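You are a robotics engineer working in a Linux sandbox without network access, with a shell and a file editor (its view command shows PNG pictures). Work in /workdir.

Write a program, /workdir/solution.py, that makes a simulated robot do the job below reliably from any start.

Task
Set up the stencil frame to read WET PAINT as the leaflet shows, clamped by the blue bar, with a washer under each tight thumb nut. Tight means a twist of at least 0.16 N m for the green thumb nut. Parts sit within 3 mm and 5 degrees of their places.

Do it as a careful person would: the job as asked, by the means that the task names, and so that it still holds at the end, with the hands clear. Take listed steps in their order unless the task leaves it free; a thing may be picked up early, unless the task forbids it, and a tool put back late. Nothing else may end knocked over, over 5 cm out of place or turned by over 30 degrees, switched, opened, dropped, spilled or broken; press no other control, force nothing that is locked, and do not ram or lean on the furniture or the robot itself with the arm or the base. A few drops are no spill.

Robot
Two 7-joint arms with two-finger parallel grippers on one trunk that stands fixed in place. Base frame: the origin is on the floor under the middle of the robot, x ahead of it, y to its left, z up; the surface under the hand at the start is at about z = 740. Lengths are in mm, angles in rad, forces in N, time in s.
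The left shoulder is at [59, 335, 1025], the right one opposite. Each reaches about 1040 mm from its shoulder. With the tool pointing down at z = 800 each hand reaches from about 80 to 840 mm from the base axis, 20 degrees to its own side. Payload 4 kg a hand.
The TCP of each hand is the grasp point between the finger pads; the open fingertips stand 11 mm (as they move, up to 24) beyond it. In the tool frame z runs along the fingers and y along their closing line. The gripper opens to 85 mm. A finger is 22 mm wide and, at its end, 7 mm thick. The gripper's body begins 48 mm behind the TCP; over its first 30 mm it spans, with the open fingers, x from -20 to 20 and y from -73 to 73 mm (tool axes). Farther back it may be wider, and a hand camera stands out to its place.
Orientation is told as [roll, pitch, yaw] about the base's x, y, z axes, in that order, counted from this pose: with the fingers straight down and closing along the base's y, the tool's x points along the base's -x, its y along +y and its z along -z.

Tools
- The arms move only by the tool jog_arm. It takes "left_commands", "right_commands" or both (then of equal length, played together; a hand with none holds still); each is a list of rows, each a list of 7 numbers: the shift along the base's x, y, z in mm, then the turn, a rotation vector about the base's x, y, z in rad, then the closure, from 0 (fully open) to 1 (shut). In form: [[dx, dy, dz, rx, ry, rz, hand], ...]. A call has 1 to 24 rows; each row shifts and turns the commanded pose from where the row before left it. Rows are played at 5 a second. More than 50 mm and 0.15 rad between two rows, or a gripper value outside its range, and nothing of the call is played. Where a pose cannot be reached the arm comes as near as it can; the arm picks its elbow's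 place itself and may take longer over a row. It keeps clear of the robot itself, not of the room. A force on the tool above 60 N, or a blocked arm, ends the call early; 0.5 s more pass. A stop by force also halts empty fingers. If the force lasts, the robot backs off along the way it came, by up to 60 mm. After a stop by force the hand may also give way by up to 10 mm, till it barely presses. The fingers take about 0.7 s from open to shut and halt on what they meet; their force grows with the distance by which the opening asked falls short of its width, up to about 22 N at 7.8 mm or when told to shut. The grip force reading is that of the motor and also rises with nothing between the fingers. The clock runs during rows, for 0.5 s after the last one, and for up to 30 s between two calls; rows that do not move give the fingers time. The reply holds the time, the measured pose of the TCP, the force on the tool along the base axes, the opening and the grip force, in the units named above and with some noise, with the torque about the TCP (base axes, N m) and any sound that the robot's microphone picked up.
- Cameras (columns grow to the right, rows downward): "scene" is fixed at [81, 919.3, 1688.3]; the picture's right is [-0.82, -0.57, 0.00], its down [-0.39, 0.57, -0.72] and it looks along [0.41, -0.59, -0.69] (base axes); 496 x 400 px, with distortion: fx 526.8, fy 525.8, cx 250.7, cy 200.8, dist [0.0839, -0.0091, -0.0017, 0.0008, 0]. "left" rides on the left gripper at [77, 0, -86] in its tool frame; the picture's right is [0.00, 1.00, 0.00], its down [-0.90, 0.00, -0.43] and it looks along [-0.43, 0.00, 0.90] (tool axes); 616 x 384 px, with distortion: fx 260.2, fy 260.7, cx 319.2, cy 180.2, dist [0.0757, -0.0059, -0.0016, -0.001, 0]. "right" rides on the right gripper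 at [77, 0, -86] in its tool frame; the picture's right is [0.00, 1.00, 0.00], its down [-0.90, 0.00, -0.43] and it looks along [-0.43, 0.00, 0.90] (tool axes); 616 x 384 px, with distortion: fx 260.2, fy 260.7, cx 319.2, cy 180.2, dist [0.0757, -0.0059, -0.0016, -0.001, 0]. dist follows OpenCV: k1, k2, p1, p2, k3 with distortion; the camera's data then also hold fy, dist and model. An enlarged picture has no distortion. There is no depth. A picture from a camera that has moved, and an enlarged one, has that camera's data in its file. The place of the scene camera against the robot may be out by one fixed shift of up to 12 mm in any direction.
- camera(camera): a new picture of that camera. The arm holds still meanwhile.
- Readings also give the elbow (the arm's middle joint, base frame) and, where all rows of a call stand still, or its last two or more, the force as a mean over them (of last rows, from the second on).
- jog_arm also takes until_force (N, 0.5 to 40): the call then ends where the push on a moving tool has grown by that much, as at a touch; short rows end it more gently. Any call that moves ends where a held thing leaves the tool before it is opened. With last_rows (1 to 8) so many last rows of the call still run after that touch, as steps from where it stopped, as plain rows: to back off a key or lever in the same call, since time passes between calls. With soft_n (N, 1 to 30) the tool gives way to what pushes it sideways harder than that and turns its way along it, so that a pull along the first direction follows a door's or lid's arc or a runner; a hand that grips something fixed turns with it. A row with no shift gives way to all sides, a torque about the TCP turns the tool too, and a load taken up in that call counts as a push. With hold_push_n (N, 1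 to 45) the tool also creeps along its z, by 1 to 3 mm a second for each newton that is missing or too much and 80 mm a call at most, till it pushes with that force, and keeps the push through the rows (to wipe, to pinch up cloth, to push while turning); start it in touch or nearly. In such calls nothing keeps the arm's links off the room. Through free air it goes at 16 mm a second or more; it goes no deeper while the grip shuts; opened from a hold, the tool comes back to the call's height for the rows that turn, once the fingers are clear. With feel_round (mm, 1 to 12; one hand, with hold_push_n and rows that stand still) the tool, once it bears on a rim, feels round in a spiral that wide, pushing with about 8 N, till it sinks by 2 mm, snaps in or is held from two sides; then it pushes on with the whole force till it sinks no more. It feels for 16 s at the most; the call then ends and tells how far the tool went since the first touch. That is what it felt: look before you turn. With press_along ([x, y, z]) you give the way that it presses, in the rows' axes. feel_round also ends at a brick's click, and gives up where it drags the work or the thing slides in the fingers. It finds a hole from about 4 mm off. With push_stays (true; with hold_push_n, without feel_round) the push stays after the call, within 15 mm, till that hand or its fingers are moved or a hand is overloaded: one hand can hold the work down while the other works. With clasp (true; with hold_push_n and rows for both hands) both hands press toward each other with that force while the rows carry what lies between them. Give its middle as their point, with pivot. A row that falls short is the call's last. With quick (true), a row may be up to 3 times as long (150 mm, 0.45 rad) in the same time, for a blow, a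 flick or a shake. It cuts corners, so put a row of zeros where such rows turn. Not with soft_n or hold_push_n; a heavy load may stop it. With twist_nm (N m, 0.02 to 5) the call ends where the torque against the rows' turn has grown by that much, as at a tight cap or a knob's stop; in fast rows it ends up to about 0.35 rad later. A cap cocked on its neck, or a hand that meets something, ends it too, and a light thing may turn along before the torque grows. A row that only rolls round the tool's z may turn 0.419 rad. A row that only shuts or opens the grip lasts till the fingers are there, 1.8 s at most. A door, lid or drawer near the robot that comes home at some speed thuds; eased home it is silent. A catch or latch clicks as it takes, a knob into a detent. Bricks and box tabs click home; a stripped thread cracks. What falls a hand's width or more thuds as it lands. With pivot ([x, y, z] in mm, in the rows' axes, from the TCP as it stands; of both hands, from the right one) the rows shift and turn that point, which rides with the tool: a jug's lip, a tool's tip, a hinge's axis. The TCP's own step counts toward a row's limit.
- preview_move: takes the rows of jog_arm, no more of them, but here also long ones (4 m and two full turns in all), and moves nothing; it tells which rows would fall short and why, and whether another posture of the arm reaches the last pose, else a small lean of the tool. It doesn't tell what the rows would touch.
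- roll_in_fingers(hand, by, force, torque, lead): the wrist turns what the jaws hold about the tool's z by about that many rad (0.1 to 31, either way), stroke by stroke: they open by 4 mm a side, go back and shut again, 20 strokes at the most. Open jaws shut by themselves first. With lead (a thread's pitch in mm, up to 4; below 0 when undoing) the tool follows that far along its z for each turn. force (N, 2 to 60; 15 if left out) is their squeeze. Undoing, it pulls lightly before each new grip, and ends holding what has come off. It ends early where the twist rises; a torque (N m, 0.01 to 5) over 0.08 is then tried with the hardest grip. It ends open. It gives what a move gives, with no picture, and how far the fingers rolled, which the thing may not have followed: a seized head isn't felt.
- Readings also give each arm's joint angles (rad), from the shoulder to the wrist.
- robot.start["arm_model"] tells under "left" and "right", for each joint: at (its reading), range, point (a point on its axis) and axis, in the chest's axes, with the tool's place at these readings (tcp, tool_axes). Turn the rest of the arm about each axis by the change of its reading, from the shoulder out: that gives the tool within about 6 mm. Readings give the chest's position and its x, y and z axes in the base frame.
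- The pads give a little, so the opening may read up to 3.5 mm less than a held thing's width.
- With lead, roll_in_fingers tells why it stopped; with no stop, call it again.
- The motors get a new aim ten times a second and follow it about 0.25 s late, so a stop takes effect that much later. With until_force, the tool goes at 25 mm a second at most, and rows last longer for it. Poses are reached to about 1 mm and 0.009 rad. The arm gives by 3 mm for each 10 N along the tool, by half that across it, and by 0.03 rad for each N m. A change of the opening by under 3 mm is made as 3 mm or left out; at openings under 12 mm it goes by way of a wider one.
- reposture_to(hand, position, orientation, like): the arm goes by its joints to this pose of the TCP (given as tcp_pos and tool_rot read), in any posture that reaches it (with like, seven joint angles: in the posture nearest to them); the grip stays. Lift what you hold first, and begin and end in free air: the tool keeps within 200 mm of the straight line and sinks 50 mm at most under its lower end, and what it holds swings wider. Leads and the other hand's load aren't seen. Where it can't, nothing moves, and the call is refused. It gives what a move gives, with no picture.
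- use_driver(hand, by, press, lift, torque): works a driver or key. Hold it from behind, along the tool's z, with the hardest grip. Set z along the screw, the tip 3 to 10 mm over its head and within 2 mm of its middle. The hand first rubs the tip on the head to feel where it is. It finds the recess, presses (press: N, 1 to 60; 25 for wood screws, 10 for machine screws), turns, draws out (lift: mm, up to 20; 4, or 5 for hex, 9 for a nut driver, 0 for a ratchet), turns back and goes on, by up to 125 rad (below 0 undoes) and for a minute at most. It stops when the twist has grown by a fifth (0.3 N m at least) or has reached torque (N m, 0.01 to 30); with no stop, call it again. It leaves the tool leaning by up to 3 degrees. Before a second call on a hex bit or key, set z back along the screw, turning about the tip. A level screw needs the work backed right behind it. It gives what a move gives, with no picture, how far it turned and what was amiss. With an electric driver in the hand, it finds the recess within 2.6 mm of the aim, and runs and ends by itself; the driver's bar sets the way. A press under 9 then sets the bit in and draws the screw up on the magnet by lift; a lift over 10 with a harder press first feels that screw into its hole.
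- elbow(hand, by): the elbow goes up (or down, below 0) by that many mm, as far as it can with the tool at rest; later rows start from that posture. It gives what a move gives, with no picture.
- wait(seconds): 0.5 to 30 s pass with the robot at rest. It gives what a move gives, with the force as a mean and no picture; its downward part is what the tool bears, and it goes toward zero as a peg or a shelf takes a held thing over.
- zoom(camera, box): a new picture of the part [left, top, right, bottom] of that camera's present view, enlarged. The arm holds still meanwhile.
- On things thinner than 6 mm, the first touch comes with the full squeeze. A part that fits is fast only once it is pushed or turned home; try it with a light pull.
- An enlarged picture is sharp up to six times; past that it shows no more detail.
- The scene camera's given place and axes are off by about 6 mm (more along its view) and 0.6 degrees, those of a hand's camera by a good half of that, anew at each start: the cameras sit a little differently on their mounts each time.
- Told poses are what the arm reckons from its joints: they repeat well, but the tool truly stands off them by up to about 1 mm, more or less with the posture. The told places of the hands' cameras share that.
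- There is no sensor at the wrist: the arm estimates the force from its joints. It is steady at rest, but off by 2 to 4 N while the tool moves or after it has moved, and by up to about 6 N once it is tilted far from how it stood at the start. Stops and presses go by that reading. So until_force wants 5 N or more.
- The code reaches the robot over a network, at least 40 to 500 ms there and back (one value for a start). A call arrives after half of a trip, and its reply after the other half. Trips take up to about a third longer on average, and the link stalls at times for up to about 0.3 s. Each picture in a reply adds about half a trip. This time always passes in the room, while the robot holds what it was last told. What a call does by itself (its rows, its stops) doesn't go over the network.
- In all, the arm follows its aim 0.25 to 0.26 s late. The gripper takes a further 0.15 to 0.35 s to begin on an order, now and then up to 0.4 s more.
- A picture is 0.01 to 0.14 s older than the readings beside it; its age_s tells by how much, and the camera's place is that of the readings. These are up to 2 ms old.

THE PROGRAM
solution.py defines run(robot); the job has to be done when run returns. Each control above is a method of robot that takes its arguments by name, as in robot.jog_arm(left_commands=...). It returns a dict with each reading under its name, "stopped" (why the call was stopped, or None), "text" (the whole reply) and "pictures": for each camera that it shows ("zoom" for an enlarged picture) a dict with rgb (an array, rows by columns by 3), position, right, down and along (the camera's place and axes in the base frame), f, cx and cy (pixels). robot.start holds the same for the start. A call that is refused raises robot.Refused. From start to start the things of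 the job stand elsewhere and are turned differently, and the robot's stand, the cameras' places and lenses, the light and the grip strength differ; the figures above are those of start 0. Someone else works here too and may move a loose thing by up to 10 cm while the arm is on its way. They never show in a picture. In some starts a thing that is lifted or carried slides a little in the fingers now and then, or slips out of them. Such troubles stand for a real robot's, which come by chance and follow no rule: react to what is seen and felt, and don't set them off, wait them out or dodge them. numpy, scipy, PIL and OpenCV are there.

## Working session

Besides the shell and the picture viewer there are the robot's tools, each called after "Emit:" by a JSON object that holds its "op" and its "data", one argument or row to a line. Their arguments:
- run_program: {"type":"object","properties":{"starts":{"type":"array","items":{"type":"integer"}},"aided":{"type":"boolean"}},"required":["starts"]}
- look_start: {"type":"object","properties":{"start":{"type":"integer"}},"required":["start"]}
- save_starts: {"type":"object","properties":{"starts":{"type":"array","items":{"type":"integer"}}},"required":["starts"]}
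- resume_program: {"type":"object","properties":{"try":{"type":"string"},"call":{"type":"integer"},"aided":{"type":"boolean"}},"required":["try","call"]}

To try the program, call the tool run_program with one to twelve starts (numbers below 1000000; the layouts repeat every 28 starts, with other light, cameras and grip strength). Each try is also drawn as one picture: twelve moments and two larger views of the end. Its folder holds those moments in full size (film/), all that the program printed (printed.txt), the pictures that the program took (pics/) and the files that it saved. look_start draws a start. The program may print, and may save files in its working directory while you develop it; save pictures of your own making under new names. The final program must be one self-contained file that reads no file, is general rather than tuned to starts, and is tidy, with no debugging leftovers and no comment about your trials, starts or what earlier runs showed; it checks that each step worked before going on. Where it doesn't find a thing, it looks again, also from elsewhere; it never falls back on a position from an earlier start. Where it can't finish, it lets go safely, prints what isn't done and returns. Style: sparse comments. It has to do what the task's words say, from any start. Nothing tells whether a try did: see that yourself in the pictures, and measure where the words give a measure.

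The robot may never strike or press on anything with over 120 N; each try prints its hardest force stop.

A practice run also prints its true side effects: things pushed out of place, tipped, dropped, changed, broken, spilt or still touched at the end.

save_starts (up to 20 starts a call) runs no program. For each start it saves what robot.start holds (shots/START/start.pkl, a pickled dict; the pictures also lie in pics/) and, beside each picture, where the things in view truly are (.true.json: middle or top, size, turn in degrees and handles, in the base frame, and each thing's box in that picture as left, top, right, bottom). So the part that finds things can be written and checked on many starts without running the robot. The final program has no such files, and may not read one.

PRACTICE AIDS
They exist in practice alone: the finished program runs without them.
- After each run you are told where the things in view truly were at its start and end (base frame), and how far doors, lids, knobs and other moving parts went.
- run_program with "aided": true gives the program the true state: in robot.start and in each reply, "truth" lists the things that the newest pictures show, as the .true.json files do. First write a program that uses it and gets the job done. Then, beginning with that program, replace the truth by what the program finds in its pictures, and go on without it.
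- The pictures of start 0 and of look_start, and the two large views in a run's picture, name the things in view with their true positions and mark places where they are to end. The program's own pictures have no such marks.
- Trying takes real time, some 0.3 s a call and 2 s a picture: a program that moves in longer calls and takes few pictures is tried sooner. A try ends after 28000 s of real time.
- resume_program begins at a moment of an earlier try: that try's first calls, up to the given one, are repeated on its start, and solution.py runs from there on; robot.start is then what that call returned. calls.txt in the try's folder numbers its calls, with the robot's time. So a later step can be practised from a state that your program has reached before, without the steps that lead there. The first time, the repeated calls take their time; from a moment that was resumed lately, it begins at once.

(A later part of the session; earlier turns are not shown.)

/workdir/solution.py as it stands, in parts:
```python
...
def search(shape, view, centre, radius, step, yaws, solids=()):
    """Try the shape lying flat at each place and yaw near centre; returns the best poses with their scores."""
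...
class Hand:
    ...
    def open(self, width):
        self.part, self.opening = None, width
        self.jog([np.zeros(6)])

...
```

Emit:
{"op": "run_program", "data": {
  "starts": [14,15,16,17,18,19,20]
}}

```text
start 14: the program ran to its end; ended at 1144 s after 545 calls; force stops 0; side effects: none; picture: runs/045_start14/film.png
truly, at the start (base frame, mm): stencil frame middle [552.0, 171.0, 761.0], turned -89.0 degrees; letter stencil middle [670.0, 18.0, 748.0], turned -81.0 degrees; letter stencil middle [685.0, 314.0, 748.0], turned -77.0 degrees; letter stencil middle [672.0, -156.0, 748.0], turned 5.0 degrees; blank stencil middle [675.0, 158.0, 748.0], turned -75.0 degrees; letter stencil middle [658.0, 545.0, 748.0], turned 114.0 degrees; letter stencil middle [684.0, -52.0, 748.0], turned -100.0 degrees; letter stencil middle [676.0, 237.0, 748.0], turned -92.0 degrees; letter stencil middle [673.0, 395.0, 748.0], turned -91.0 degrees; letter stencil middle [662.0, 95.0, 748.0], turned -89.0 degrees; blue clamp bar middle [444.0, 265.0, 746.0], turned -90.0 degrees; steel washer middle [564.0, 446.0, 757.0], turned 63.0 degrees; steel washer middle [582.0, -123.0, 757.0], turned 102.0 degrees; green thumb nut middle [554.0, 517.0, 748.0], turned 120.0 degrees; green thumb nut middle [440.0, -8.0, 748.0], turned -173.0 degrees; orange end disc middle [520.0, -290.0, 745.0], turned 90.0 degrees
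truly, at the end (base frame, mm): stencil frame middle [552.0, 172.0, 761.0], turned -89.0 degrees; letter stencil middle [549.0, 320.0, 759.0], turned -89.0 degrees; letter stencil middle [549.0, 283.0, 759.0], turned -89.0 degrees; letter stencil middle [555.0, 24.0, 759.0], turned -89.0 degrees; blank stencil middle [551.0, 208.0, 759.0], turned -89.0 degrees; letter stencil middle [552.0, 172.0, 759.0], turned -89.0 degrees; letter stencil middle [553.0, 134.0, 759.0], turned -89.0 degrees; letter stencil middle [553.0, 98.0, 759.0], turned -89.0 degrees; letter stencil middle [554.0, 61.0, 759.0], turned -89.0 degrees; letter stencil middle [550.0, 246.0, 759.0], turned -89.0 degrees; blue clamp bar middle [570.0, 172.0, 759.0], turned 91.0 degrees; steel washer middle [567.0, 361.0, 766.0], turned -179.0 degrees; green thumb nut middle [566.0, 362.0, 775.0], turned 79.0 degrees; narrow blue ring middle [480.0, -505.0, 746.0], turned 90.0 degrees; narrow blue ring middle [530.0, -375.0, 746.0], turned 90.0 degrees; washer rest middle [564.0, 446.0, 748.0], turned -117.0 degrees
0.00)
  miss [[0.99, 0.49, -1.37]]
  #183 frame r frame q1.00 s0.17 (-0.2 0.0 -0.0 | -0.02 0.01 -0.00)
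  #184 grip r nut q1.00 s0.75 (-0.0 0.2 0.0 | 0.01 0.06 -0.01)
  miss [[0.28, 0.23, -0.39]]
  #185 frame r frame q1.00 s0.14 (0.3 0.2 -0.0 | 0.01 0.01 0.02)
  #186 grip r nut q0.98 s0.75 (-0.0 -0.0 0.1 | 0.01 0.32 -0.00)
  down False [[-0.54, -0.07, -0.08]]
  roll 0.21 None 16.755 [ 0.4 -0.3] 38.4
  roll 0.21 None 12.566 [-0.1 -0.2] 38.4
  roll 0.21 None 2.094 [-0.2 -0.3] 38.4
  #187 frame r frame q1.00 s0.37 (0.1 0.1 0.1 | 0.07 0.02 0.05)
  #188 seated r nut q1.00 s0.65 (-0.0 -0.0 -0.5 | 0.12 0.13 0.00)
  sits [[0.06, -0.01, -0.45]]
  #189 frame r frame q1.00 s0.26 (0.4 -0.3 0.2 | 0.02 0.08 -0.03)
  #190 seated r nut q1.00 s0.67 (-0.1 -0.0 -0.4 | 0.11 -0.15 0.00)
  roll 0.1 the twist at the wrist rose to the torque asked for 7.557 [-0.   0.4] 38.4
  #191 frame r frame q1.00 s0.31 (-0.1 -0.0 -0.4 | 0.04 -0.08 0.01)
  #192 seated r nut q1.00 s0.67 (-0.1 0.1 -0.7 | 0.04 -0.28 -0.00)
  #193 frame l frame q1.00 s0.19 (-0.4 0.2 -0.1 | 0.05 0.02 0.01)
  #194 seated l nut q1.00 s0.67 (-0.1 -0.0 -0.3 | 0.25 -0.08 -0.00)
  roll 0.21 the twist at the wrist rose to the torque asked for 5.62 [0.1 0.4] 38.4
  roll 0.36 None 1.204 [0.3 0.3] 38.9
  roll 0.36 None 1.204 [0.4 0.1] 38.9
  roll 0.36 None 1.204 [ 1.1 -0.3] 39.6
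  #195 frame l frame q1.00 s0.45 (0.1 0.2 -0.2 | 0.01 0.07 -0.06)
  #196 seated l nut q1.00 s0.65 (-0.0 0.1 -0.6 | -0.16 -0.40 0.00)
  #197 frame l frame q1.00 s0.27 (0.1 -0.3 0.3 | 0.06 0.09 -0.05)
  #198 seated l nut q1.00 s0.67 (-0.1 -0.1 -0.6 | 0.52 -0.17 -0.00)
  roll 0.21 the twist at the wrist rose to the torque asked for 0.035 [ 0.1 -0.8] 38.4
  roll 0.36 None 1.204 [ 0.3 -0.1] 38.9
  roll 0.36 None 1.204 [ 0.1 -0.6] 38.9
  roll 0.36 None 1.204 [-0.4 -0.6] 38.9
  #199 frame l frame q1.00 s0.37 (0.1 0.0 -0.4 | 0.04 -0.11 -0.01)
  #200 seated l nut q1.00 s0.65 (0.0 0.0 -0.4 | -0.08 -0.12 -0.00)
  #201 frame l frame q1.00 s0.21 (-0.4 0.2 0.0 | -0.06 -0.02 0.02)
  #202 seated l nut q1.00 s0.67 (-0.1 0.0 -0.5 | 0.03 -0.17 -0.00)
  roll 0.21 the twist at the wrist rose to the torque asked for 0.0 [0. 0.] 38.9
  roll 0.36 None 1.204 [-0.1  0.1] 38.9
  roll 0.36 the twist at the wrist rose to the torque asked for 0.297 [-0.1  0.1] 39.6
  roll 0.36 the twist at the wrist rose to the torque asked for 0.524 [0.2 0. ] 38.4
  #203 frame l frame q1.00 s0.33 (0.1 -0.0 0.0 | -0.02 0.01 -0.06)
  #204 seated l nut q1.00 s0.65 (-0.1 0.0 -0.5 | -0.06 -0.32 0.00)

start 15: the program ran to its end; ended at 1117 s after 539 calls; force stops 0; side effects: none; picture: runs/045_start15/film.png
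truly, at the start (base frame, mm): stencil frame middle [601.0, 176.0, 761.0], turned -91.0 degrees; letter stencil middle [733.0, 30.0, 748.0], turned -82.0 degrees; letter stencil middle [723.0, 299.0, 748.0], turned -91.0 degrees; letter stencil middle [737.0, -168.0, 748.0], turned -115.0 degrees; blank stencil middle [752.0, 158.0, 748.0], turned -104.0 degrees; letter stencil middle [859.0, 488.0, 748.0], turned 54.0 degrees; letter stencil middle [736.0, -56.0, 748.0], turned 136.0 degrees; letter stencil middle [730.0, 242.0, 748.0], turned -86.0 degrees; letter stencil middle [749.0, 390.0, 748.0], turned -62.0 degrees; letter stencil middle [729.0, 91.0, 748.0], turned -85.0 degrees; blue clamp bar middle [499.0, 161.0, 746.0], turned -82.0 degrees; steel washer middle [630.0, 439.0, 757.0], turned 64.0 degrees; steel washer middle [595.0, -77.0, 757.0], turned 103.0 degrees; green thumb nut middle [497.0, 433.0, 748.0], turned 105.0 degrees; green thumb nut middle [620.0, -156.0, 748.0], turned 140.0 degrees; orange end disc middle [570.0, -290.0, 745.0], turned 90.0 degrees
truly, at the end (base frame, mm): stencil frame middle [601.0, 176.0, 761.0], turned -91.0 degrees; letter stencil middle [603.0, 324.0, 759.0], turned -91.0 degrees; letter stencil middle [603.0, 287.0, 759.0], turned -91.0 degrees; letter stencil middle [598.0, 28.0, 759.0], turned -92.0 degrees; blank stencil middle [601.0, 213.0, 759.0], turned -91.0 degrees; letter stencil middle [601.0, 176.0, 759.0], turned -91.0 degrees; letter stencil middle [600.0, 140.0, 759.0], turned -91.0 degrees; letter stencil middle [599.0, 103.0, 759.0], turned -92.0 degrees; letter stencil middle [599.0, 65.0, 759.0], turned -91.0 degrees; letter stencil middle [602.0, 250.0, 759.0], turned -91.0 degrees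; blue clamp bar middle [619.0, 175.0, 759.0], turned -91.0 degrees; steel washer middle [622.0, 365.0, 766.0], turned 180.0 degrees; green thumb nut middle [622.0, 366.0, 775.0], turned 38.0 degrees; green thumb nut middle [615.0, -14.0, 775.0], turned -118.0 degrees; narrow blue ring middle [530.0, -505.0, 746.0], turned 90.0 degrees; narrow blue ring middle [580.0, -375.0, 746.0], turned 90.0 degrees
-0.1 0.1 0.3 | -0.00 -0.10 -0.00)
  down False [[-0.18, 0.1, -0.95]]
  roll 0.21 None 16.581 [-0.5 -0.6] 38.4
  roll 0.21 None 12.741 [-0.6 -0.3] 38.4
  roll 0.21 None 2.094 [-0.7 -0.8] 38.4
  #184 frame r frame q1.00 s0.37 (0.7 -0.8 0.0 | 0.06 0.08 -0.08)
  #185 seated r nut q1.00 s0.65 (-0.0 -0.1 -0.8 | 0.49 -0.29 0.00)
  sits [[-0.1, -0.03, -0.82]]
  #186 frame r frame q1.00 s0.19 (-0.7 0.0 -0.1 | 0.00 0.01 0.08)
  #187 seated r nut q1.00 s0.67 (-0.1 -0.0 -1.0 | 0.04 -0.45 0.00)
  roll 0.1 the twist at the wrist rose to the torque asked for 7.575 [-0.4 -0. ] 38.4
  #188 frame r frame q1.00 s0.25 (0.1 0.9 0.5 | -0.07 0.07 -0.10)
  #189 seated r nut q1.00 s0.67 (-0.0 -0.0 -1.4 | 0.44 -0.05 0.00)
  #190 frame l frame q1.00 s0.18 (0.2 -1.4 -0.2 | 0.05 0.02 -0.03)
  #191 seated l nut q1.00 s0.67 (-0.1 0.0 -0.3 | 0.11 -0.30 -0.00)
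  roll 0.21 the twist at the wrist rose to the torque asked for 5.707 [-0.2  0.4] 37.7
  roll 0.36 None 1.204 [0.1 0.7] 38.8
  roll 0.36 the twist at the wrist rose to the torque asked for 0.209 [-0.6  0. ] 38.1
  roll 0.36 the twist at the wrist rose to the torque asked for 0.017 [-0.3  0.3] 38.1
  #192 frame l frame q1.00 s0.31 (0.1 -0.2 -0.7 | 0.01 0.14 0.04)
  #193 seated l nut q1.00 s0.65 (-0.0 0.1 -0.6 | -0.30 0.06 -0.00)
  #194 frame l frame q1.00 s0.26 (0.4 -0.5 -0.8 | 0.09 -0.18 -0.06)
  #195 seated l nut q1.00 s0.67 (-0.1 -0.1 -0.5 | 0.36 -0.52 -0.00)
  roll 0.21 the twist at the wrist rose to the torque asked for 0.0 [0.1 0.3] 38.1
  roll 0.36 the twist at the wrist rose to the torque asked for 0.035 [-0.1  0.5] 38.1
  roll 0.36 the twist at the wrist rose to the torque asked for 0.017 [-0.2  0.7] 38.1
  roll 0.36 the twist at the wrist rose to the torque asked for 0.0 [-0.5 -0.8] 38.1
  #196 frame l frame q1.00 s0.17 (0.1 0.1 -0.1 | 0.06 -0.01 -0.01)
  #197 seated l nut q1.00 s0.65 (-0.2 -0.1 -0.8 | 0.32 -0.78 0.00)
  #198 frame l frame q1.00 s0.21 (-0.4 0.6 -0.1 | -0.05 -0.00 -0.03)
  #199 seated l nut q1.00 s0.67 (-0.1 0.0 -0.6 | -0.14 -0.38 -0.00)
  roll 0.21 the twist at the wrist rose to the torque asked for 0.0 [-0.5 -0.4] 38.1
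  roll 0.36 the twist at the wrist rose to the torque asked for 0.017 [-0.3  0.6] 38.1
  roll 0.36 the twist at the wrist rose to the torque asked for 0.017 [-0.3  0.4] 38.1
  roll 0.36 the twist at the wrist rose to the torque asked for 0.017 [-0.4  0.6] 38.1
  #200 frame l frame q1.00 s0.27 (-0.2 0.2 -0.7 | 0.07 0.14 0.13)
  #201 seated l nut q1.00 s0.67 (-0.1 -0.0 -0.6 | 0.04 -0.40 0.00)

start 16: the program ran to its end; ended at 1196 s after 524 calls; force stops 0; side effects: none; picture: runs/045_start16/film.png
truly, at the start (base frame, mm): stencil frame middle [610.0, 151.0, 761.0], turned -90.0 degrees; letter stencil middle [738.0, 22.0, 748.0], turned -101.0 degrees; letter stencil middle [721.0, 293.0, 748.0], turned -82.0 degrees; letter stencil middle [752.0, -143.0, 748.0], turned 44.0 degrees; blank stencil middle [718.0, 155.0, 748.0], turned -86.0 degrees; letter stencil middle [596.0, 497.0, 748.0], turned 80.0 degrees; letter stencil middle [743.0, -49.0, 748.0], turned -100.0 degrees; letter stencil middle [730.0, 235.0, 748.0], turned -89.0 degrees; letter stencil middle [718.0, 400.0, 748.0], turned -64.0 degrees; letter stencil middle [748.0, 82.0, 748.0], turned -87.0 degrees; blue clamp bar middle [501.0, 152.0, 746.0], turned -98.0 degrees; steel washer middle [640.0, 428.0, 757.0], turned 90.0 degrees; steel washer middle [629.0, -121.0, 757.0], turned 75.0 degrees; green thumb nut middle [530.0, 394.0, 748.0], turned 51.0 degrees; green thumb nut middle [562.0, -125.0, 748.0], turned 114.0 degrees; orange end disc middle [570.0, -290.0, 745.0], turned 90.0 degrees
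truly, at the end (base frame, mm): stencil frame middle [607.0, 151.0, 761.0], turned -90.0 degrees; letter stencil middle [608.0, 298.0, 759.0], turned -90.0 degrees; letter stencil middle [608.0, 261.0, 759.0], turned -91.0 degrees; blank stencil middle [608.0, 188.0, 759.0], turned -91.0 degrees; letter stencil middle [607.0, 151.0, 759.0], turned -91.0 degrees; letter stencil middle [608.0, 114.0, 759.0], turned -90.0 degrees; letter stencil middle [607.0, 77.0, 759.0], turned -90.0 degrees; letter stencil middle [607.0, 225.0, 759.0], turned -91.0 degrees; blue clamp bar middle [626.0, 151.0, 759.0], turned -90.0 degrees; green thumb nut middle [626.0, 341.0, 775.0], turned 169.0 degrees; narrow blue ring middle [530.0, -505.0, 746.0], turned 90.0 degrees; narrow blue ring middle [580.0, -375.0, 746.0], turned 90.0 degrees; washer rest middle [640.0, 428.0, 748.0], turned -90.0 degrees; red spout cap middle [515.0, 690.0, 748.0], turned 90.0 degrees; long white spacer middle [660.0, -370.0, 750.0], turned 90.0 degrees
8 -0.02 0.04)
  #177 grip r nut q1.00 s0.75 (0.2 -0.1 -0.1 | -0.00 0.47 0.00)
  down False [[-0.62, -0.04, -0.18]]
  roll 0.21 None 16.755 [ 0.6 -0.7] 38.4
  roll 0.21 None 12.566 [-0.1 -0.1] 38.4
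  roll 0.21 None 2.094 [-0.9 -0.5] 38.4
  #178 frame r frame q1.00 s0.37 (0.6 -0.2 -0.1 | 0.05 0.01 -0.08)
  #179 seated r nut q1.00 s0.65 (0.0 0.1 -0.5 | -0.01 0.04 -0.00)
  sits [[0.05, -0.04, -0.5]]
  #180 frame r frame q1.00 s0.26 (-0.6 -0.2 -0.4 | -0.02 -0.09 0.01)
  #181 seated r nut q1.00 s0.67 (-0.1 -0.0 -0.2 | -0.05 -0.10 -0.00)
  roll 0.1 the twist at the wrist rose to the torque asked for 7.557 [-0.   0.1] 38.4
  #182 frame r frame q1.00 s0.25 (-0.2 0.0 -0.0 | -0.07 -0.04 -0.05)
  #183 seated r nut q1.00 s0.67 (-0.1 0.1 -0.8 | -0.23 -0.09 -0.00)
  #184 frame l frame q1.00 s0.26 (0.5 0.0 0.0 | -0.10 0.03 0.01)
  #185 seated l nut q1.00 s0.67 (-0.1 0.0 -0.0 | 0.08 -0.27 -0.00)
  roll 0.21 the twist at the wrist rose to the torque asked for 5.655 [-0.5  1. ] 38.4
  roll 0.36 None 1.204 [0.  0.5] 39.1
  roll 0.36 the twist at the wrist rose to the torque asked for 0.017 [-0.3  0.7] 38.1
  roll 0.36 the twist at the wrist rose to the torque asked for 0.017 [-0.2  0.6] 38.1
  #186 frame l frame q1.00 s0.32 (-0.1 -0.6 -0.1 | 0.02 0.01 0.08)
  #187 seated l nut q1.00 s0.65 (-0.1 0.1 -0.5 | -0.09 -0.23 0.00)
  #188 frame r frame q1.00 s0.20 (-0.2 0.1 -0.1 | -0.08 0.01 0.06)
  #189 seated r nut q1.00 s0.67 (-0.1 -0.1 -0.6 | 0.34 -0.33 0.00)
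  roll 0.21 the twist at the wrist rose to the torque asked for 0.0 [0.1 0.1] 38.8
  roll 0.36 the twist at the wrist rose to the torque asked for 0.367 [0.3 0.1] 38.4
  roll 0.36 the twist at the wrist rose to the torque asked for 1.047 [-0.2 -0.5] 38.1
  roll 0.36 the twist at the wrist rose to the torque asked for 0.017 [-0.  -0.6] 38.4
  #190 frame r frame q1.00 s0.32 (-0.1 -0.8 0.5 | -0.01 0.10 -0.53)
  #191 seated r nut q1.00 s0.68 (-0.1 0.1 -0.8 | -0.10 -0.48 0.00)
  #192 frame l frame q1.00 s0.27 (0.5 -0.3 -0.2 | -0.05 0.06 0.09)
  #193 seated l nut q1.00 s0.67 (-0.1 -0.0 -0.3 | 0.18 -0.21 -0.00)
  roll 0.21 the twist at the wrist rose to the torque asked for 0.0 [-0.1  0.7] 38.4
  roll 0.36 the twist at the wrist rose to the torque asked for 0.367 [-0.4 -0.8] 38.4
  roll 0.36 the twist at the wrist rose to the torque asked for 0.017 [0.3 0.3] 38.4
  roll 0.36 None 1.204 [0.5 0.2] 38.4
  #194 frame l frame q1.00 s0.43 (-0.2 -0.3 0.3 | 0.01 -0.06 -0.05)
  #195 seated l nut q1.00 s0.67 (-0.0 0.1 -0.8 | -0.11 0.01 0.00)

start 17: the program ran to its end; ended at 1137 s after 524 calls; force stops 0; side effects: none; picture: runs/045_start17/film.png
truly, at the start (base frame, mm): stencil frame middle [556.0, 58.0, 761.0], turned -89.0 degrees; letter stencil middle [694.0, -73.0, 748.0], turned -87.0 degrees; letter stencil middle [685.0, 194.0, 748.0], turned -76.0 degrees; letter stencil middle [672.0, -260.0, 748.0], turned -49.0 degrees; blank stencil middle [668.0, 65.0, 748.0], turned -95.0 degrees; letter stencil middle [677.0, 428.0, 748.0], turned 20.0 degrees; letter stencil middle [684.0, -137.0, 748.0], turned -102.0 degrees; letter stencil middle [701.0, 131.0, 748.0], turned -90.0 degrees; letter stencil middle [672.0, 260.0, 748.0], turned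 -86.0 degrees; letter stencil middle [677.0, -1.0, 748.0], turned -93.0 degrees; blue clamp bar middle [434.0, 63.0, 746.0], turned -79.0 degrees; steel washer middle [548.0, 345.0, 757.0], turned 74.0 degrees; steel washer middle [564.0, -256.0, 757.0], turned 105.0 degrees; green thumb nut middle [482.0, 379.0, 748.0], turned -139.0 degrees; green thumb nut middle [601.0, -194.0, 748.0], turned 180.0 degrees; washer rest middle [564.0, -256.0, 748.0], turned -75.0 degrees
truly, at the end (base frame, mm): stencil frame middle [556.0, 58.0, 761.0], turned -89.0 degrees; letter stencil middle [553.0, 206.0, 759.0], turned -89.0 degrees; letter stencil middle [553.0, 169.0, 759.0], turned -89.0 degrees; letter stencil middle [559.0, -90.0, 759.0], turned -90.0 degrees; blank stencil middle [555.0, 95.0, 759.0], turned -89.0 degrees; letter stencil middle [556.0, 58.0, 759.0], turned -89.0 degrees; letter stencil middle [556.0, 21.0, 759.0], turned -89.0 degrees; letter stencil middle [557.0, -16.0, 759.0], turned -89.0 degrees; letter stencil middle [558.0, -53.0, 759.0], turned -90.0 degrees; letter stencil middle [554.0, 132.0, 759.0], turned -89.0 degrees; blue clamp bar middle [574.0, 58.0, 759.0], turned -89.0 degrees; green thumb nut middle [569.0, 248.0, 775.0], turned -178.0 degrees; green thumb nut middle [578.0, -132.0, 775.0], turned 101.0 degrees; orange end disc middle [520.0, -390.0, 745.0], turned 90.0 degrees; narrow blue ring middle [530.0, -475.0, 746.0], turned 90.0 degrees; narrow blue ring middle [480.0, -605.0, 746.0], turned 90.0 degrees
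0 s0.75 (0.1 0.0 -0.1 | 0.03 -0.07 -0.01)
  miss [[-0.26, 0.08, -0.33]]
  #177 frame r frame q1.00 s0.13 (0.1 -0.4 0.1 | -0.02 0.01 0.06)
  #178 grip r nut q0.98 s0.75 (0.1 -0.1 0.3 | 0.02 0.08 -0.00)
  down False [[-0.39, -0.04, -0.11]]
  roll 0.21 None 17.279 [ 0.2 -0.4] 38.8
  roll 0.21 None 14.137 [ 0.2 -0.1] 38.8
  #179 frame r frame q1.00 s0.33 (-0.1 0.5 -0.1 | -0.03 -0.02 -0.06)
  #180 seated r nut q1.00 s0.67 (-0.0 -0.1 -0.3 | 0.33 -0.14 -0.00)
  sits [[0.1, 0.02, -0.31]]
  #181 frame r frame q1.00 s0.26 (0.4 -0.7 0.2 | -0.00 0.03 0.03)
  #182 seated r nut q1.00 s0.67 (-0.1 0.0 -0.3 | 0.06 -0.55 -0.00)
  roll 0.1 the twist at the wrist rose to the torque asked for 7.889 [0.1 0.2] 38.8
  #183 frame r frame q1.00 s0.31 (-0.3 0.4 -0.1 | -0.01 -0.04 -0.03)
  #184 seated r nut q1.00 s0.65 (0.0 0.1 -0.7 | 0.00 0.21 -0.00)
  #185 frame l frame q1.00 s0.19 (0.3 -0.2 -0.0 | 0.01 -0.01 0.02)
  #186 seated l nut q1.00 s0.67 (-0.1 0.0 -0.3 | -0.01 -0.30 -0.00)
  roll 0.21 the twist at the wrist rose to the torque asked for 6.248 [-0.4  0.5] 38.5
  roll 0.36 None 1.204 [-0.5 -0.4] 38.5
  roll 0.36 the twist at the wrist rose to the torque asked for 0.017 [-0.1  0.8] 38.5
  roll 0.36 the twist at the wrist rose to the torque asked for 0.017 [-0.   0.2] 38.5
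  #187 frame l frame q1.00 s0.25 (-0.5 0.1 -0.0 | 0.01 0.02 -0.01)
  #188 seated l nut q1.00 s0.65 (-0.1 0.0 -0.4 | -0.16 -0.30 -0.00)
  #189 frame r frame q1.00 s0.27 (-0.2 0.1 0.0 | -0.07 0.01 -0.02)
  #190 seated r nut q1.00 s0.67 (-0.1 -0.1 -0.4 | 0.32 -0.27 -0.00)
  roll 0.21 the twist at the wrist rose to the torque asked for 0.017 [-0.2 -0.3] 38.5
  roll 0.36 None 1.204 [ 0.  -0.2] 38.8
  roll 0.36 the twist at the wrist rose to the torque asked for 0.367 [ 0.3 -0.7] 39.5
  roll 0.36 the twist at the wrist rose to the torque asked for 0.541 [-0.1 -0.7] 38.8
  #191 frame r frame q1.00 s0.39 (0.3 0.5 0.0 | -0.00 0.01 -0.09)
  #192 seated r nut q1.00 s0.67 (-0.1 0.1 -0.5 | -0.13 -0.33 0.00)
  #193 frame l frame q1.00 s0.20 (0.2 -0.7 0.1 | -0.00 -0.00 0.05)
  #194 seated l nut q1.00 s0.67 (-0.1 0.0 -0.3 | 0.08 -0.33 -0.00)
  roll 0.21 the twist at the wrist rose to the torque asked for 0.035 [-0.2  0.1] 38.8
  roll 0.36 the twist at the wrist rose to the torque asked for 0.035 [-0.1 -0.1] 39.5
  roll 0.36 None 1.204 [ 0.2 -0.1] 38.8
  roll 0.36 None 1.204 [ 0.2 -0.2] 39.5
  #195 frame l frame q1.00 s0.48 (-0.1 -0.3 -0.4 | 0.02 0.14 -0.01)
  #196 seated l nut q1.00 s0.67 (-0.1 0.1 -0.5 | -0.10 -0.27 -0.00)

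start 18: the program ran to its end; ended at 1192 s after 518 calls; force stops 0; side effects: none; picture: runs/045_start18/film.png
truly, at the start (base frame, mm): stencil frame middle [553.0, 186.0, 761.0], turned -88.0 degrees; letter stencil middle [688.0, 70.0, 748.0], turned -93.0 degrees; letter stencil middle [692.0, 355.0, 748.0], turned -100.0 degrees; letter stencil middle [751.0, -148.0, 748.0], turned -142.0 degrees; blank stencil middle [697.0, 221.0, 748.0], turned -92.0 degrees; letter stencil middle [682.0, 571.0, 748.0], turned -79.0 degrees; letter stencil middle [672.0, -6.0, 748.0], turned -78.0 degrees; letter stencil middle [680.0, 292.0, 748.0], turned -87.0 degrees; letter stencil middle [734.0, 440.0, 748.0], turned -79.0 degrees; letter stencil middle [664.0, 147.0, 748.0], turned -96.0 degrees; blue clamp bar middle [411.0, 100.0, 746.0], turned -104.0 degrees; steel washer middle [592.0, 456.0, 757.0], turned 110.0 degrees; steel washer middle [611.0, -97.0, 757.0], turned 71.0 degrees; green thumb nut middle [424.0, 421.0, 748.0], turned 118.0 degrees; green thumb nut middle [426.0, -155.0, 748.0], turned -84.0 degrees; orange end disc middle [520.0, -240.0, 745.0], turned 90.0 degrees
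truly, at the end (base frame, mm): stencil frame middle [552.0, 186.0, 761.0], turned -88.0 degrees; letter stencil middle [546.0, 334.0, 759.0], turned -88.0 degrees; letter stencil middle [548.0, 297.0, 759.0], turned -88.0 degrees; letter stencil middle [557.0, 38.0, 759.0], turned -88.0 degrees; blank stencil middle [551.0, 223.0, 759.0], turned -88.0 degrees; letter stencil middle [552.0, 187.0, 759.0], turned -89.0 degrees; letter stencil middle [553.0, 149.0, 759.0], turned -88.0 degrees; letter stencil middle [555.0, 112.0, 759.0], turned -88.0 degrees; letter stencil middle [556.0, 76.0, 759.0], turned -88.0 degrees; letter stencil middle [549.0, 260.0, 759.0], turned -88.0 degrees; blue clamp bar middle [571.0, 186.0, 759.0], turned 92.0 degrees; steel washer middle [563.0, 376.0, 766.0], turned 2.0 degrees; green thumb nut middle [563.0, 376.0, 775.0], turned -119.0 degrees; narrow blue ring middle [480.0, -455.0, 746.0], turned 90.0 degrees; narrow blue ring middle [530.0, -325.0, 746.0], turned 90.0 degrees; washer rest middle [592.0, 456.0, 748.0], turned -70.0 degrees
 | 0.01 0.12 -0.00)
  down False [[-0.37, -0.02, -0.27]]
  roll 0.21 None 16.755 [-0.7 -0.9] 39.2
  roll 0.21 None 12.566 [-0.2 -1. ] 38.0
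  roll 0.21 None 2.094 [-0.4 -0.8] 38.0
  #179 frame r frame q1.00 s0.37 (0.7 -0.2 0.1 | 0.12 -0.00 -0.03)
  #180 seated r nut q1.00 s0.67 (0.0 -0.0 -0.4 | 0.30 0.03 -0.00)
  sits [[-0.02, -0.05, -0.4]]
  #181 frame r frame q1.00 s0.26 (-0.6 0.0 0.2 | -0.02 0.05 -0.04)
  #182 seated r nut q1.00 s0.67 (-0.1 -0.1 -0.3 | 0.29 -0.38 -0.00)
  roll 0.1 the twist at the wrist rose to the torque asked for 7.557 [-0.3 -0.3] 38.4
  #183 frame r frame q1.00 s0.32 (0.4 0.1 -0.0 | -0.02 -0.03 0.03)
  #184 seated r nut q1.00 s0.67 (-0.0 0.0 -0.7 | 0.22 -0.12 0.00)
  #185 frame l frame q1.00 s0.25 (0.2 -0.2 -0.1 | 0.02 0.03 -0.06)
  #186 seated l nut q1.00 s0.67 (-0.1 0.0 -0.4 | -0.12 -0.17 -0.00)
  roll 0.21 the twist at the wrist rose to the torque asked for 5.498 [ 0.2 -0.1] 39.2
  roll 0.36 None 1.204 [-0.5 -0.6] 38.4
  roll 0.36 the twist at the wrist rose to the torque asked for 0.297 [0.1 0.2] 38.0
  roll 0.36 the twist at the wrist rose to the torque asked for 0.017 [0.2 0.4] 38.0
  #187 frame l frame q1.00 s0.29 (0.4 -0.2 0.0 | -0.02 -0.01 0.02)
  #188 seated l nut q1.00 s0.65 (-0.1 0.0 -0.5 | -0.02 -0.19 0.00)
  #189 frame l frame q1.00 s0.21 (-0.3 -0.4 -0.0 | 0.00 0.01 0.07)
  #190 seated l nut q1.00 s0.67 (-0.1 -0.1 -0.8 | 0.25 -0.20 0.00)
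  roll 0.21 the twist at the wrist rose to the torque asked for 0.017 [-0.3 -0.1] 38.0
  roll 0.36 the twist at the wrist rose to the torque asked for 0.017 [-0.5  0.1] 38.0
  roll 0.36 the twist at the wrist rose to the torque asked for 0.017 [-0.8 -0. ] 38.0
  roll 0.36 the twist at the wrist rose to the torque asked for 0.017 [-0.7  0.5] 38.0
  #191 frame l frame q1.00 s0.16 (-0.1 -0.0 -0.1 | 0.05 -0.01 -0.14)
  #192 seated l nut q1.00 s0.65 (-0.1 -0.1 -0.6 | 0.31 -0.27 0.00)
  #193 frame l frame q1.00 s0.20 (0.3 -0.0 0.0 | -0.02 -0.00 -0.06)
  #194 seated l nut q1.00 s0.67 (-0.1 -0.0 -0.7 | -0.03 -0.24 0.00)
  roll 0.21 the twist at the wrist rose to the torque asked for 0.017 [-0.7 -0.5] 39.2
  roll 0.36 the twist at the wrist rose to the torque asked for 0.035 [-0.6 -0.2] 38.0
  roll 0.36 the twist at the wrist rose to the torque asked for 0.017 [-0.7  0.6] 38.0
  roll 0.36 the twist at the wrist rose to the torque asked for 0.017 [-1.1 -0. ] 38.0
  #195 frame l frame q1.00 s0.27 (-0.1 -0.3 -0.0 | -0.02 -0.01 0.20)
  #196 seated l nut q1.00 s0.67 (-0.1 0.0 -0.8 | 0.07 -0.20 -0.00)

start 19: the program ran to its end; ended at 1097 s after 522 calls; force stops 0; side effects: none; picture: runs/045_start19/film.png
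truly, at the start (base frame, mm): stencil frame middle [568.0, 69.0, 761.0], turned -86.0 degrees; letter stencil middle [708.0, -73.0, 748.0], turned -105.0 degrees; letter stencil middle [739.0, 198.0, 748.0], turned -97.0 degrees; letter stencil middle [790.0, -236.0, 748.0], turned -83.0 degrees; blank stencil middle [722.0, 60.0, 748.0], turned -91.0 degrees; letter stencil middle [742.0, 354.0, 748.0], turned -94.0 degrees; letter stencil middle [742.0, -161.0, 748.0], turned -65.0 degrees; letter stencil middle [752.0, 125.0, 748.0], turned -97.0 degrees; letter stencil middle [768.0, 295.0, 748.0], turned -91.0 degrees; letter stencil middle [695.0, -1.0, 748.0], turned -100.0 degrees; blue clamp bar middle [409.0, 49.0, 746.0], turned -110.0 degrees; steel washer middle [636.0, 353.0, 757.0], turned 111.0 degrees; steel washer middle [642.0, -205.0, 757.0], turned 93.0 degrees; green thumb nut middle [469.0, 276.0, 748.0], turned -93.0 degrees; green thumb nut middle [447.0, -240.0, 748.0], turned 46.0 degrees; steel nozzle middle [450.0, 660.0, 752.0], turned 90.0 degrees
truly, at the end (base frame, mm): stencil frame middle [566.0, 69.0, 761.0], turned -86.0 degrees; letter stencil middle [555.0, 217.0, 759.0], turned -86.0 degrees; letter stencil middle [558.0, 180.0, 759.0], turned -86.0 degrees; letter stencil middle [577.0, -79.0, 759.0], turned -86.0 degrees; blank stencil middle [563.0, 106.0, 759.0], turned -86.0 degrees; letter stencil middle [566.0, 70.0, 759.0], turned -86.0 degrees; letter stencil middle [569.0, 33.0, 759.0], turned -86.0 degrees; letter stencil middle [571.0, -5.0, 759.0], turned -86.0 degrees; letter stencil middle [574.0, -42.0, 759.0], turned -86.0 degrees; letter stencil middle [561.0, 143.0, 759.0], turned -86.0 degrees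; blue clamp bar middle [584.0, 70.0, 759.0], turned 94.0 degrees; steel washer middle [570.0, 259.0, 766.0], turned 4.0 degrees; green thumb nut middle [570.0, 260.0, 775.0], turned 90.0 degrees; green thumb nut middle [598.0, -119.0, 775.0], turned -32.0 degrees; red spout cap middle [515.0, 590.0, 748.0], turned 90.0 degrees; orange end disc middle [570.0, -390.0, 745.0], turned 90.0 degrees
0.33]]
  roll 0.21 None 17.104 [ 0.1 -0.3] 38.4
  roll 0.21 None 12.566 [-0.8  0.2] 38.4
  roll 0.21 None 1.745 [-0.3 -0.3] 38.4
  #182 frame r frame q1.00 s0.37 (0.6 -0.3 -0.2 | 0.04 0.00 0.03)
  #183 seated r nut q1.00 s0.65 (-0.0 0.1 -0.8 | -0.24 0.18 -0.00)
  sits [[-0.05, -0.04, -0.78]]
  #184 frame r frame q1.00 s0.18 (-0.7 0.3 -0.2 | -0.04 0.01 -0.02)
  #185 seated r nut q1.00 s0.67 (-0.1 -0.0 -0.8 | 0.07 0.00 -0.00)
  roll 0.1 the twist at the wrist rose to the torque asked for 7.889 [ 0.1 -0.4] 38.1
  #186 frame r frame q1.00 s0.30 (0.5 -0.1 -0.0 | -0.04 -0.04 0.07)
  #187 seated r nut q1.00 s0.65 (0.0 0.0 -1.3 | 0.17 0.14 -0.00)
  #188 frame l frame q1.00 s0.18 (-0.3 0.2 0.1 | 0.02 0.00 -0.04)
  #189 seated l nut q1.00 s0.67 (-0.1 -0.1 -0.6 | 0.51 -0.32 -0.00)
  roll 0.21 the twist at the wrist rose to the torque asked for 5.812 [-1.  -0.5] 38.1
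  roll 0.36 the twist at the wrist rose to the torque asked for 0.646 [-2.3  1. ] 38.4
  roll 0.36 the twist at the wrist rose to the torque asked for 0.017 [-1.9 -1.6] 38.4
  roll 0.36 the twist at the wrist rose to the torque asked for 0.017 [-2.1 -0.7] 38.4
  #190 frame l frame q1.00 s0.21 (-0.1 -1.1 -0.5 | -0.01 0.20 0.34)
  #191 seated l nut q1.00 s0.67 (-0.1 -0.0 -0.5 | 0.27 -0.28 0.00)
  #192 frame r frame q1.00 s0.26 (0.1 -0.2 -0.4 | 0.01 -0.03 -0.07)
  #193 seated r nut q1.00 s0.67 (-0.1 -0.0 -1.2 | 0.03 -0.02 0.00)
  roll 0.21 the twist at the wrist rose to the torque asked for 0.0 [-0.1  0.3] 38.8
  roll 0.36 the twist at the wrist rose to the torque asked for 0.035 [-0.2  0.5] 39.3
  roll 0.36 the twist at the wrist rose to the torque asked for 0.017 [-0.2  0.7] 38.4
  roll 0.36 the twist at the wrist rose to the torque asked for 0.017 [-0.4 -0. ] 38.4
  #194 frame r frame q1.00 s0.15 (-0.0 -0.3 -0.1 | -0.01 -0.00 -0.05)
  #195 seated r nut q1.00 s0.65 (-0.1 -0.1 -1.0 | 0.14 0.19 -0.00)
  #196 frame l frame q1.00 s0.20 (0.0 -0.2 0.3 | -0.09 -0.01 -0.10)
  #197 seated l nut q1.00 s0.67 (-0.1 0.0 -0.6 | -0.00 -0.35 -0.00)
  roll 0.21 the twist at the wrist rose to the torque asked for 0.017 [-0.1 -0.5] 38.8
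  roll 0.36 the twist at the wrist rose to the torque asked for 0.017 [-0.6 -0.7] 39.3
  roll 0.36 the twist at the wrist rose to the torque asked for 0.017 [-0.7 -0.3] 38.4
  roll 0.36 the twist at the wrist rose to the torque asked for 0.0 [-0.7  0.1] 38.4
  #198 frame l frame q1.00 s0.28 (-0.0 -0.2 -0.6 | -0.01 0.15 0.16)
  #199 seated l nut q1.00 s0.65 (-0.1 -0.0 -0.6 | 0.10 -0.28 -0.00)

start 20: the program ran to its end; ended at 1108 s after 523 calls; force stops 0; side effects: none; picture: runs/045_start20/film.png
truly, at the start (base frame, mm): stencil frame middle [565.0, 98.0, 761.0], turned -90.0 degrees; letter stencil middle [700.0, -39.0, 748.0], turned -97.0 degrees; letter stencil middle [684.0, 251.0, 748.0], turned -83.0 degrees; letter stencil middle [617.0, -259.0, 748.0], turned -166.0 degrees; blank stencil middle [694.0, 115.0, 748.0], turned -92.0 degrees; letter stencil middle [686.0, 425.0, 748.0], turned 167.0 degrees; letter stencil middle [688.0, -109.0, 748.0], turned -86.0 degrees; letter stencil middle [695.0, 185.0, 748.0], turned -89.0 degrees; letter stencil middle [677.0, 323.0, 748.0], turned -95.0 degrees; letter stencil middle [693.0, 49.0, 748.0], turned -71.0 degrees; blue clamp bar middle [428.0, 126.0, 746.0], turned -86.0 degrees; steel washer middle [578.0, 378.0, 757.0], turned 113.0 degrees; steel washer middle [597.0, -171.0, 757.0], turned 94.0 degrees; green thumb nut middle [502.0, 353.0, 748.0], turned 12.0 degrees; green thumb nut middle [416.0, -150.0, 748.0], turned -177.0 degrees; orange end disc middle [520.0, -340.0, 745.0], turned 90.0 degrees
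truly, at the end (base frame, mm): stencil frame middle [566.0, 98.0, 761.0], turned -90.0 degrees; letter stencil middle [566.0, 246.0, 759.0], turned -90.0 degrees; letter stencil middle [566.0, 209.0, 759.0], turned -90.0 degrees; letter stencil middle [567.0, -50.0, 759.0], turned -89.0 degrees; blank stencil middle [566.0, 135.0, 759.0], turned -90.0 degrees; letter stencil middle [566.0, 98.0, 759.0], turned -90.0 degrees; letter stencil middle [566.0, 61.0, 759.0], turned -89.0 degrees; letter stencil middle [566.0, 24.0, 759.0], turned -90.0 degrees; letter stencil middle [566.0, -13.0, 759.0], turned -90.0 degrees; letter stencil middle [566.0, 172.0, 759.0], turned -90.0 degrees; blue clamp bar middle [585.0, 97.0, 759.0], turned -90.0 degrees; steel washer middle [584.0, 287.0, 766.0], turned 180.0 degrees; green thumb nut middle [584.0, 288.0, 775.0], turned -10.0 degrees; green thumb nut middle [585.0, -92.0, 775.0], turned 122.0 degrees; narrow blue ring middle [480.0, -555.0, 746.0], turned 90.0 degrees; narrow blue ring middle [530.0, -425.0, 746.0], turned 90.0 degrees
5 (0.3 -0.4 1.0 | 0.01 0.84 -0.00)
  miss [[-0.67, -0.68, -1.21]]
  #177 frame r frame q1.00 s0.16 (0.2 -0.1 -0.0 | 0.03 -0.01 -0.03)
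  #178 grip r nut q1.00 s0.77 (-0.5 0.2 0.2 | 0.01 -0.41 -0.00)
  miss [[0.18, 0.2, -0.11]]
  #179 frame r frame q1.00 s0.13 (0.1 0.1 0.1 | 0.01 0.01 0.07)
  #180 grip r nut q0.98 s0.75 (0.5 -0.1 -0.8 | -0.00 2.58 0.00)
  down False [[-1.31, 0.01, 0.46]]
  roll 0.21 None 17.104 [0.1 0.7] 38.9
  roll 0.21 None 14.312 [0.3 1.3] 38.3
  #181 frame r frame q1.00 s0.33 (0.9 -0.6 -0.3 | 0.03 -0.03 0.08)
  #182 seated r nut q1.00 s0.68 (0.1 -0.0 0.2 | -0.01 0.61 -0.00)
  sits [[-0.01, 0.11, 0.2]]
  #183 frame r frame q1.00 s0.15 (-0.7 0.5 0.0 | 0.02 0.01 -0.05)
  #184 seated r nut q1.00 s0.67 (-0.1 0.0 -0.5 | -0.19 -0.29 0.00)
  roll 0.1 the twist at the wrist rose to the torque asked for 7.906 [0.  0.6] 38.3
  #185 frame r frame q1.00 s0.33 (-0.0 -0.0 -0.1 | -0.04 -0.06 0.08)
  #186 seated r nut q1.00 s0.67 (-0.1 0.1 -0.7 | -0.09 -0.24 0.00)
  #187 frame l frame q1.00 s0.19 (0.4 0.4 -0.1 | 0.00 0.00 -0.08)
  #188 seated l nut q1.00 s0.67 (-0.1 0.0 -0.5 | -0.16 -0.16 -0.00)
  roll 0.21 the twist at the wrist rose to the torque asked for 5.184 [0.2 0.1] 38.3
  roll 0.36 None 1.204 [-0.5 -0.2] 38.3
  roll 0.36 None 1.204 [ 0.4 -0.1] 38.3
  roll 0.36 None 1.204 [0.  0.3] 38.9
  #189 frame l frame q1.00 s0.33 (-0.0 -0.6 -0.3 | -0.01 0.07 0.05)
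  #190 seated l nut q1.00 s0.65 (-0.0 0.1 -0.7 | -0.09 0.02 -0.00)
  #191 frame r frame q1.00 s0.26 (-0.5 -0.0 -0.3 | -0.10 -0.03 0.01)
  #192 seated r nut q1.00 s0.67 (-0.1 0.1 -0.7 | -0.47 -0.45 0.00)
  roll 0.21 the twist at the wrist rose to the torque asked for 0.035 [ 0.1 -0.5] 39.6
  roll 0.36 None 1.204 [-0.7  0.3] 38.9
  roll 0.36 None 1.204 [0.2 0.1] 38.9
  roll 0.36 None 1.204 [-0.3  0.5] 39.6
  #193 frame r frame q1.00 s0.38 (0.3 -0.4 -0.3 | 0.07 -0.06 0.03)
  #194 seated r nut q1.00 s0.65 (0.0 -0.0 -0.7 | -0.08 -0.18 -0.00)
  #195 frame l frame q1.00 s0.21 (0.2 0.8 0.0 | -0.01 -0.00 -0.09)
  #196 seated l nut q1.00 s0.67 (-0.1 0.0 -0.7 | -0.12 -0.38 -0.00)
  roll 0.21 the twist at the wrist rose to the torque asked for 0.035 [-0.  -0.2] 38.9
  roll 0.36 None 1.204 [-0.5  0.3] 38.9
  roll 0.36 the twist at the wrist rose to the torque asked for 0.192 [-0.6  0.1] 39.3
  roll 0.36 the twist at the wrist rose to the torque asked for 0.524 [-0.  -0.3] 38.3
  #197 frame l frame q1.00 s0.33 (-0.2 0.5 -0.2 | 0.01 0.07 -0.19)
  #198 seated l nut q1.00 s0.65 (-0.0 0.1 -0.7 | -0.04 -0.10 -0.00)
```

```bash
cd /workdir; cp solution.py sol_045.py; cat > rep.py <<'E'
import sys,glob,re,cv2,numpy as np,os
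run=sys.argv[1]; dirs=sorted(glob.glob(f"runs/{run}_start*"),key=lambda d:int(d.split("start")[1]))
ims=[]
for d in dirs:
    print("==",d)
    for l in open(d+"/printed.txt"):
        if re.search("TROUBLE|HELD|STOP|DRAG|RECORD|SET|Stopped|UNWIND|Error",l): print("  ",l.rstrip()[:190])
    fs=sorted(glob.glob(d+"/film/*"))
    im=cv2.imread(d+"/film.png")[600:,72:568].copy(); cv2.putText(im,d.split("start")[1],(5,25),0,0.9,(0,255,0),2); ims.append(im)
while len(ims)%4: ims.append(ims[0]*0)
cv2.imwrite("/tmp/a.jpg",np.vstack([np.hstack(ims[i:i+4]) for i in range(0,len(ims),4)]))
E
python rep.py 045; ls runs/045_start14/film runs/045_start14 | grep -v "^n[0-9]" | head -30
```

```text
== runs/045_start14
   HELD blank stencil width 0.0 of 1.9 at [673.8 157.4 792. ] before [674.3 157.5 751.7] stopped in row 4 (left hand): the held thing left the tool; the commanded pose is now the measured one
   TROUBLE Trouble the blank stencil has left the fingers
   HELD T stencil width 0.0 of 1.9 at [626.  -70.3 791.6] before [ 670.7 -157.4  792.8] stopped in row 6 (right hand): the held thing left the tool; the commanded pose is now the measured one
   TROUBLE Trouble the T stencil has left the fingers
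== runs/045_start15
   DRAG [-86.93332437 -23.29371406   0.        ] left (850.5 485.8 764.0 | 4.29 -22.51 131.10)
   HELD A stencil width 2.0 of 2.7 at [735.9 -55.1 745.4] before [734.1 -55.5 739.5] None
   HELD A stencil width 2.0 of 2.7 at [736.1 -53.8 797.4] before [735.9 -55.1 745.4] None
   HELD A stencil width 2.0 of 2.7 at [672.6  16.7 795.8] before [736.1 -53.8 797.4] None
   HELD A stencil width 2.0 of 2.7 at [655.7  45.6 793.9] before [672.6  16.7 795.8] None
   HELD A stencil width 2.0 of 2.7 at [650.2  53.3 794. ] before [655.7  45.6 793.9] None
   HELD A stencil width 2.0 of 2.7 at [643.8  65.6 793. ] before [650.2  53.3 794. ] None
   TROUBLE Trouble the right arm can't reach the pose
   SET stencil (587.0 -108.2 772.8 | -5.73 0.05 -90.54) 0.2948307346995726
   HELD A stencil width 2.0 of 2.7 at [643.9  65.7 797. ] before [643.8  65.6 793. ] None
   HELD A stencil width 2.0 of 2.7 at [ 549.3 -109.7  792. ] before [643.9  65.7 797. ] None
   HELD A stencil width 2.0 of 2.7 at [ 549.1 -110.7  755.4] before [ 549.3 -109.7  792. ] None
   HELD A stencil width 2.0 of 2.7 at [ 551.4 -109.9  746.2] before [ 549.1 -110.7  755.4] stopped in row 5 (right hand): the force on the tool changed by as much as was asked; the commanded po
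== runs/045_start16
   TROUBLE Trouble the nut isn't as it was
== runs/045_start17
== runs/045_start18
   TROUBLE Trouble the E stencil isn't as it was
== runs/045_start19
== runs/045_start20
runs/045_start14:
calls.txt
film
film.png
pics
printed.txt
solution.py
state.pkl

runs/045_start14/film:
00_0s.png
01_37s.png
02_82s.png
03_117s.png
04_164s.png
05_230s.png
06_285s.png
07_397s.png
08_584s.png
09_831s.png
10_1021s.png
11_1144s.png
```

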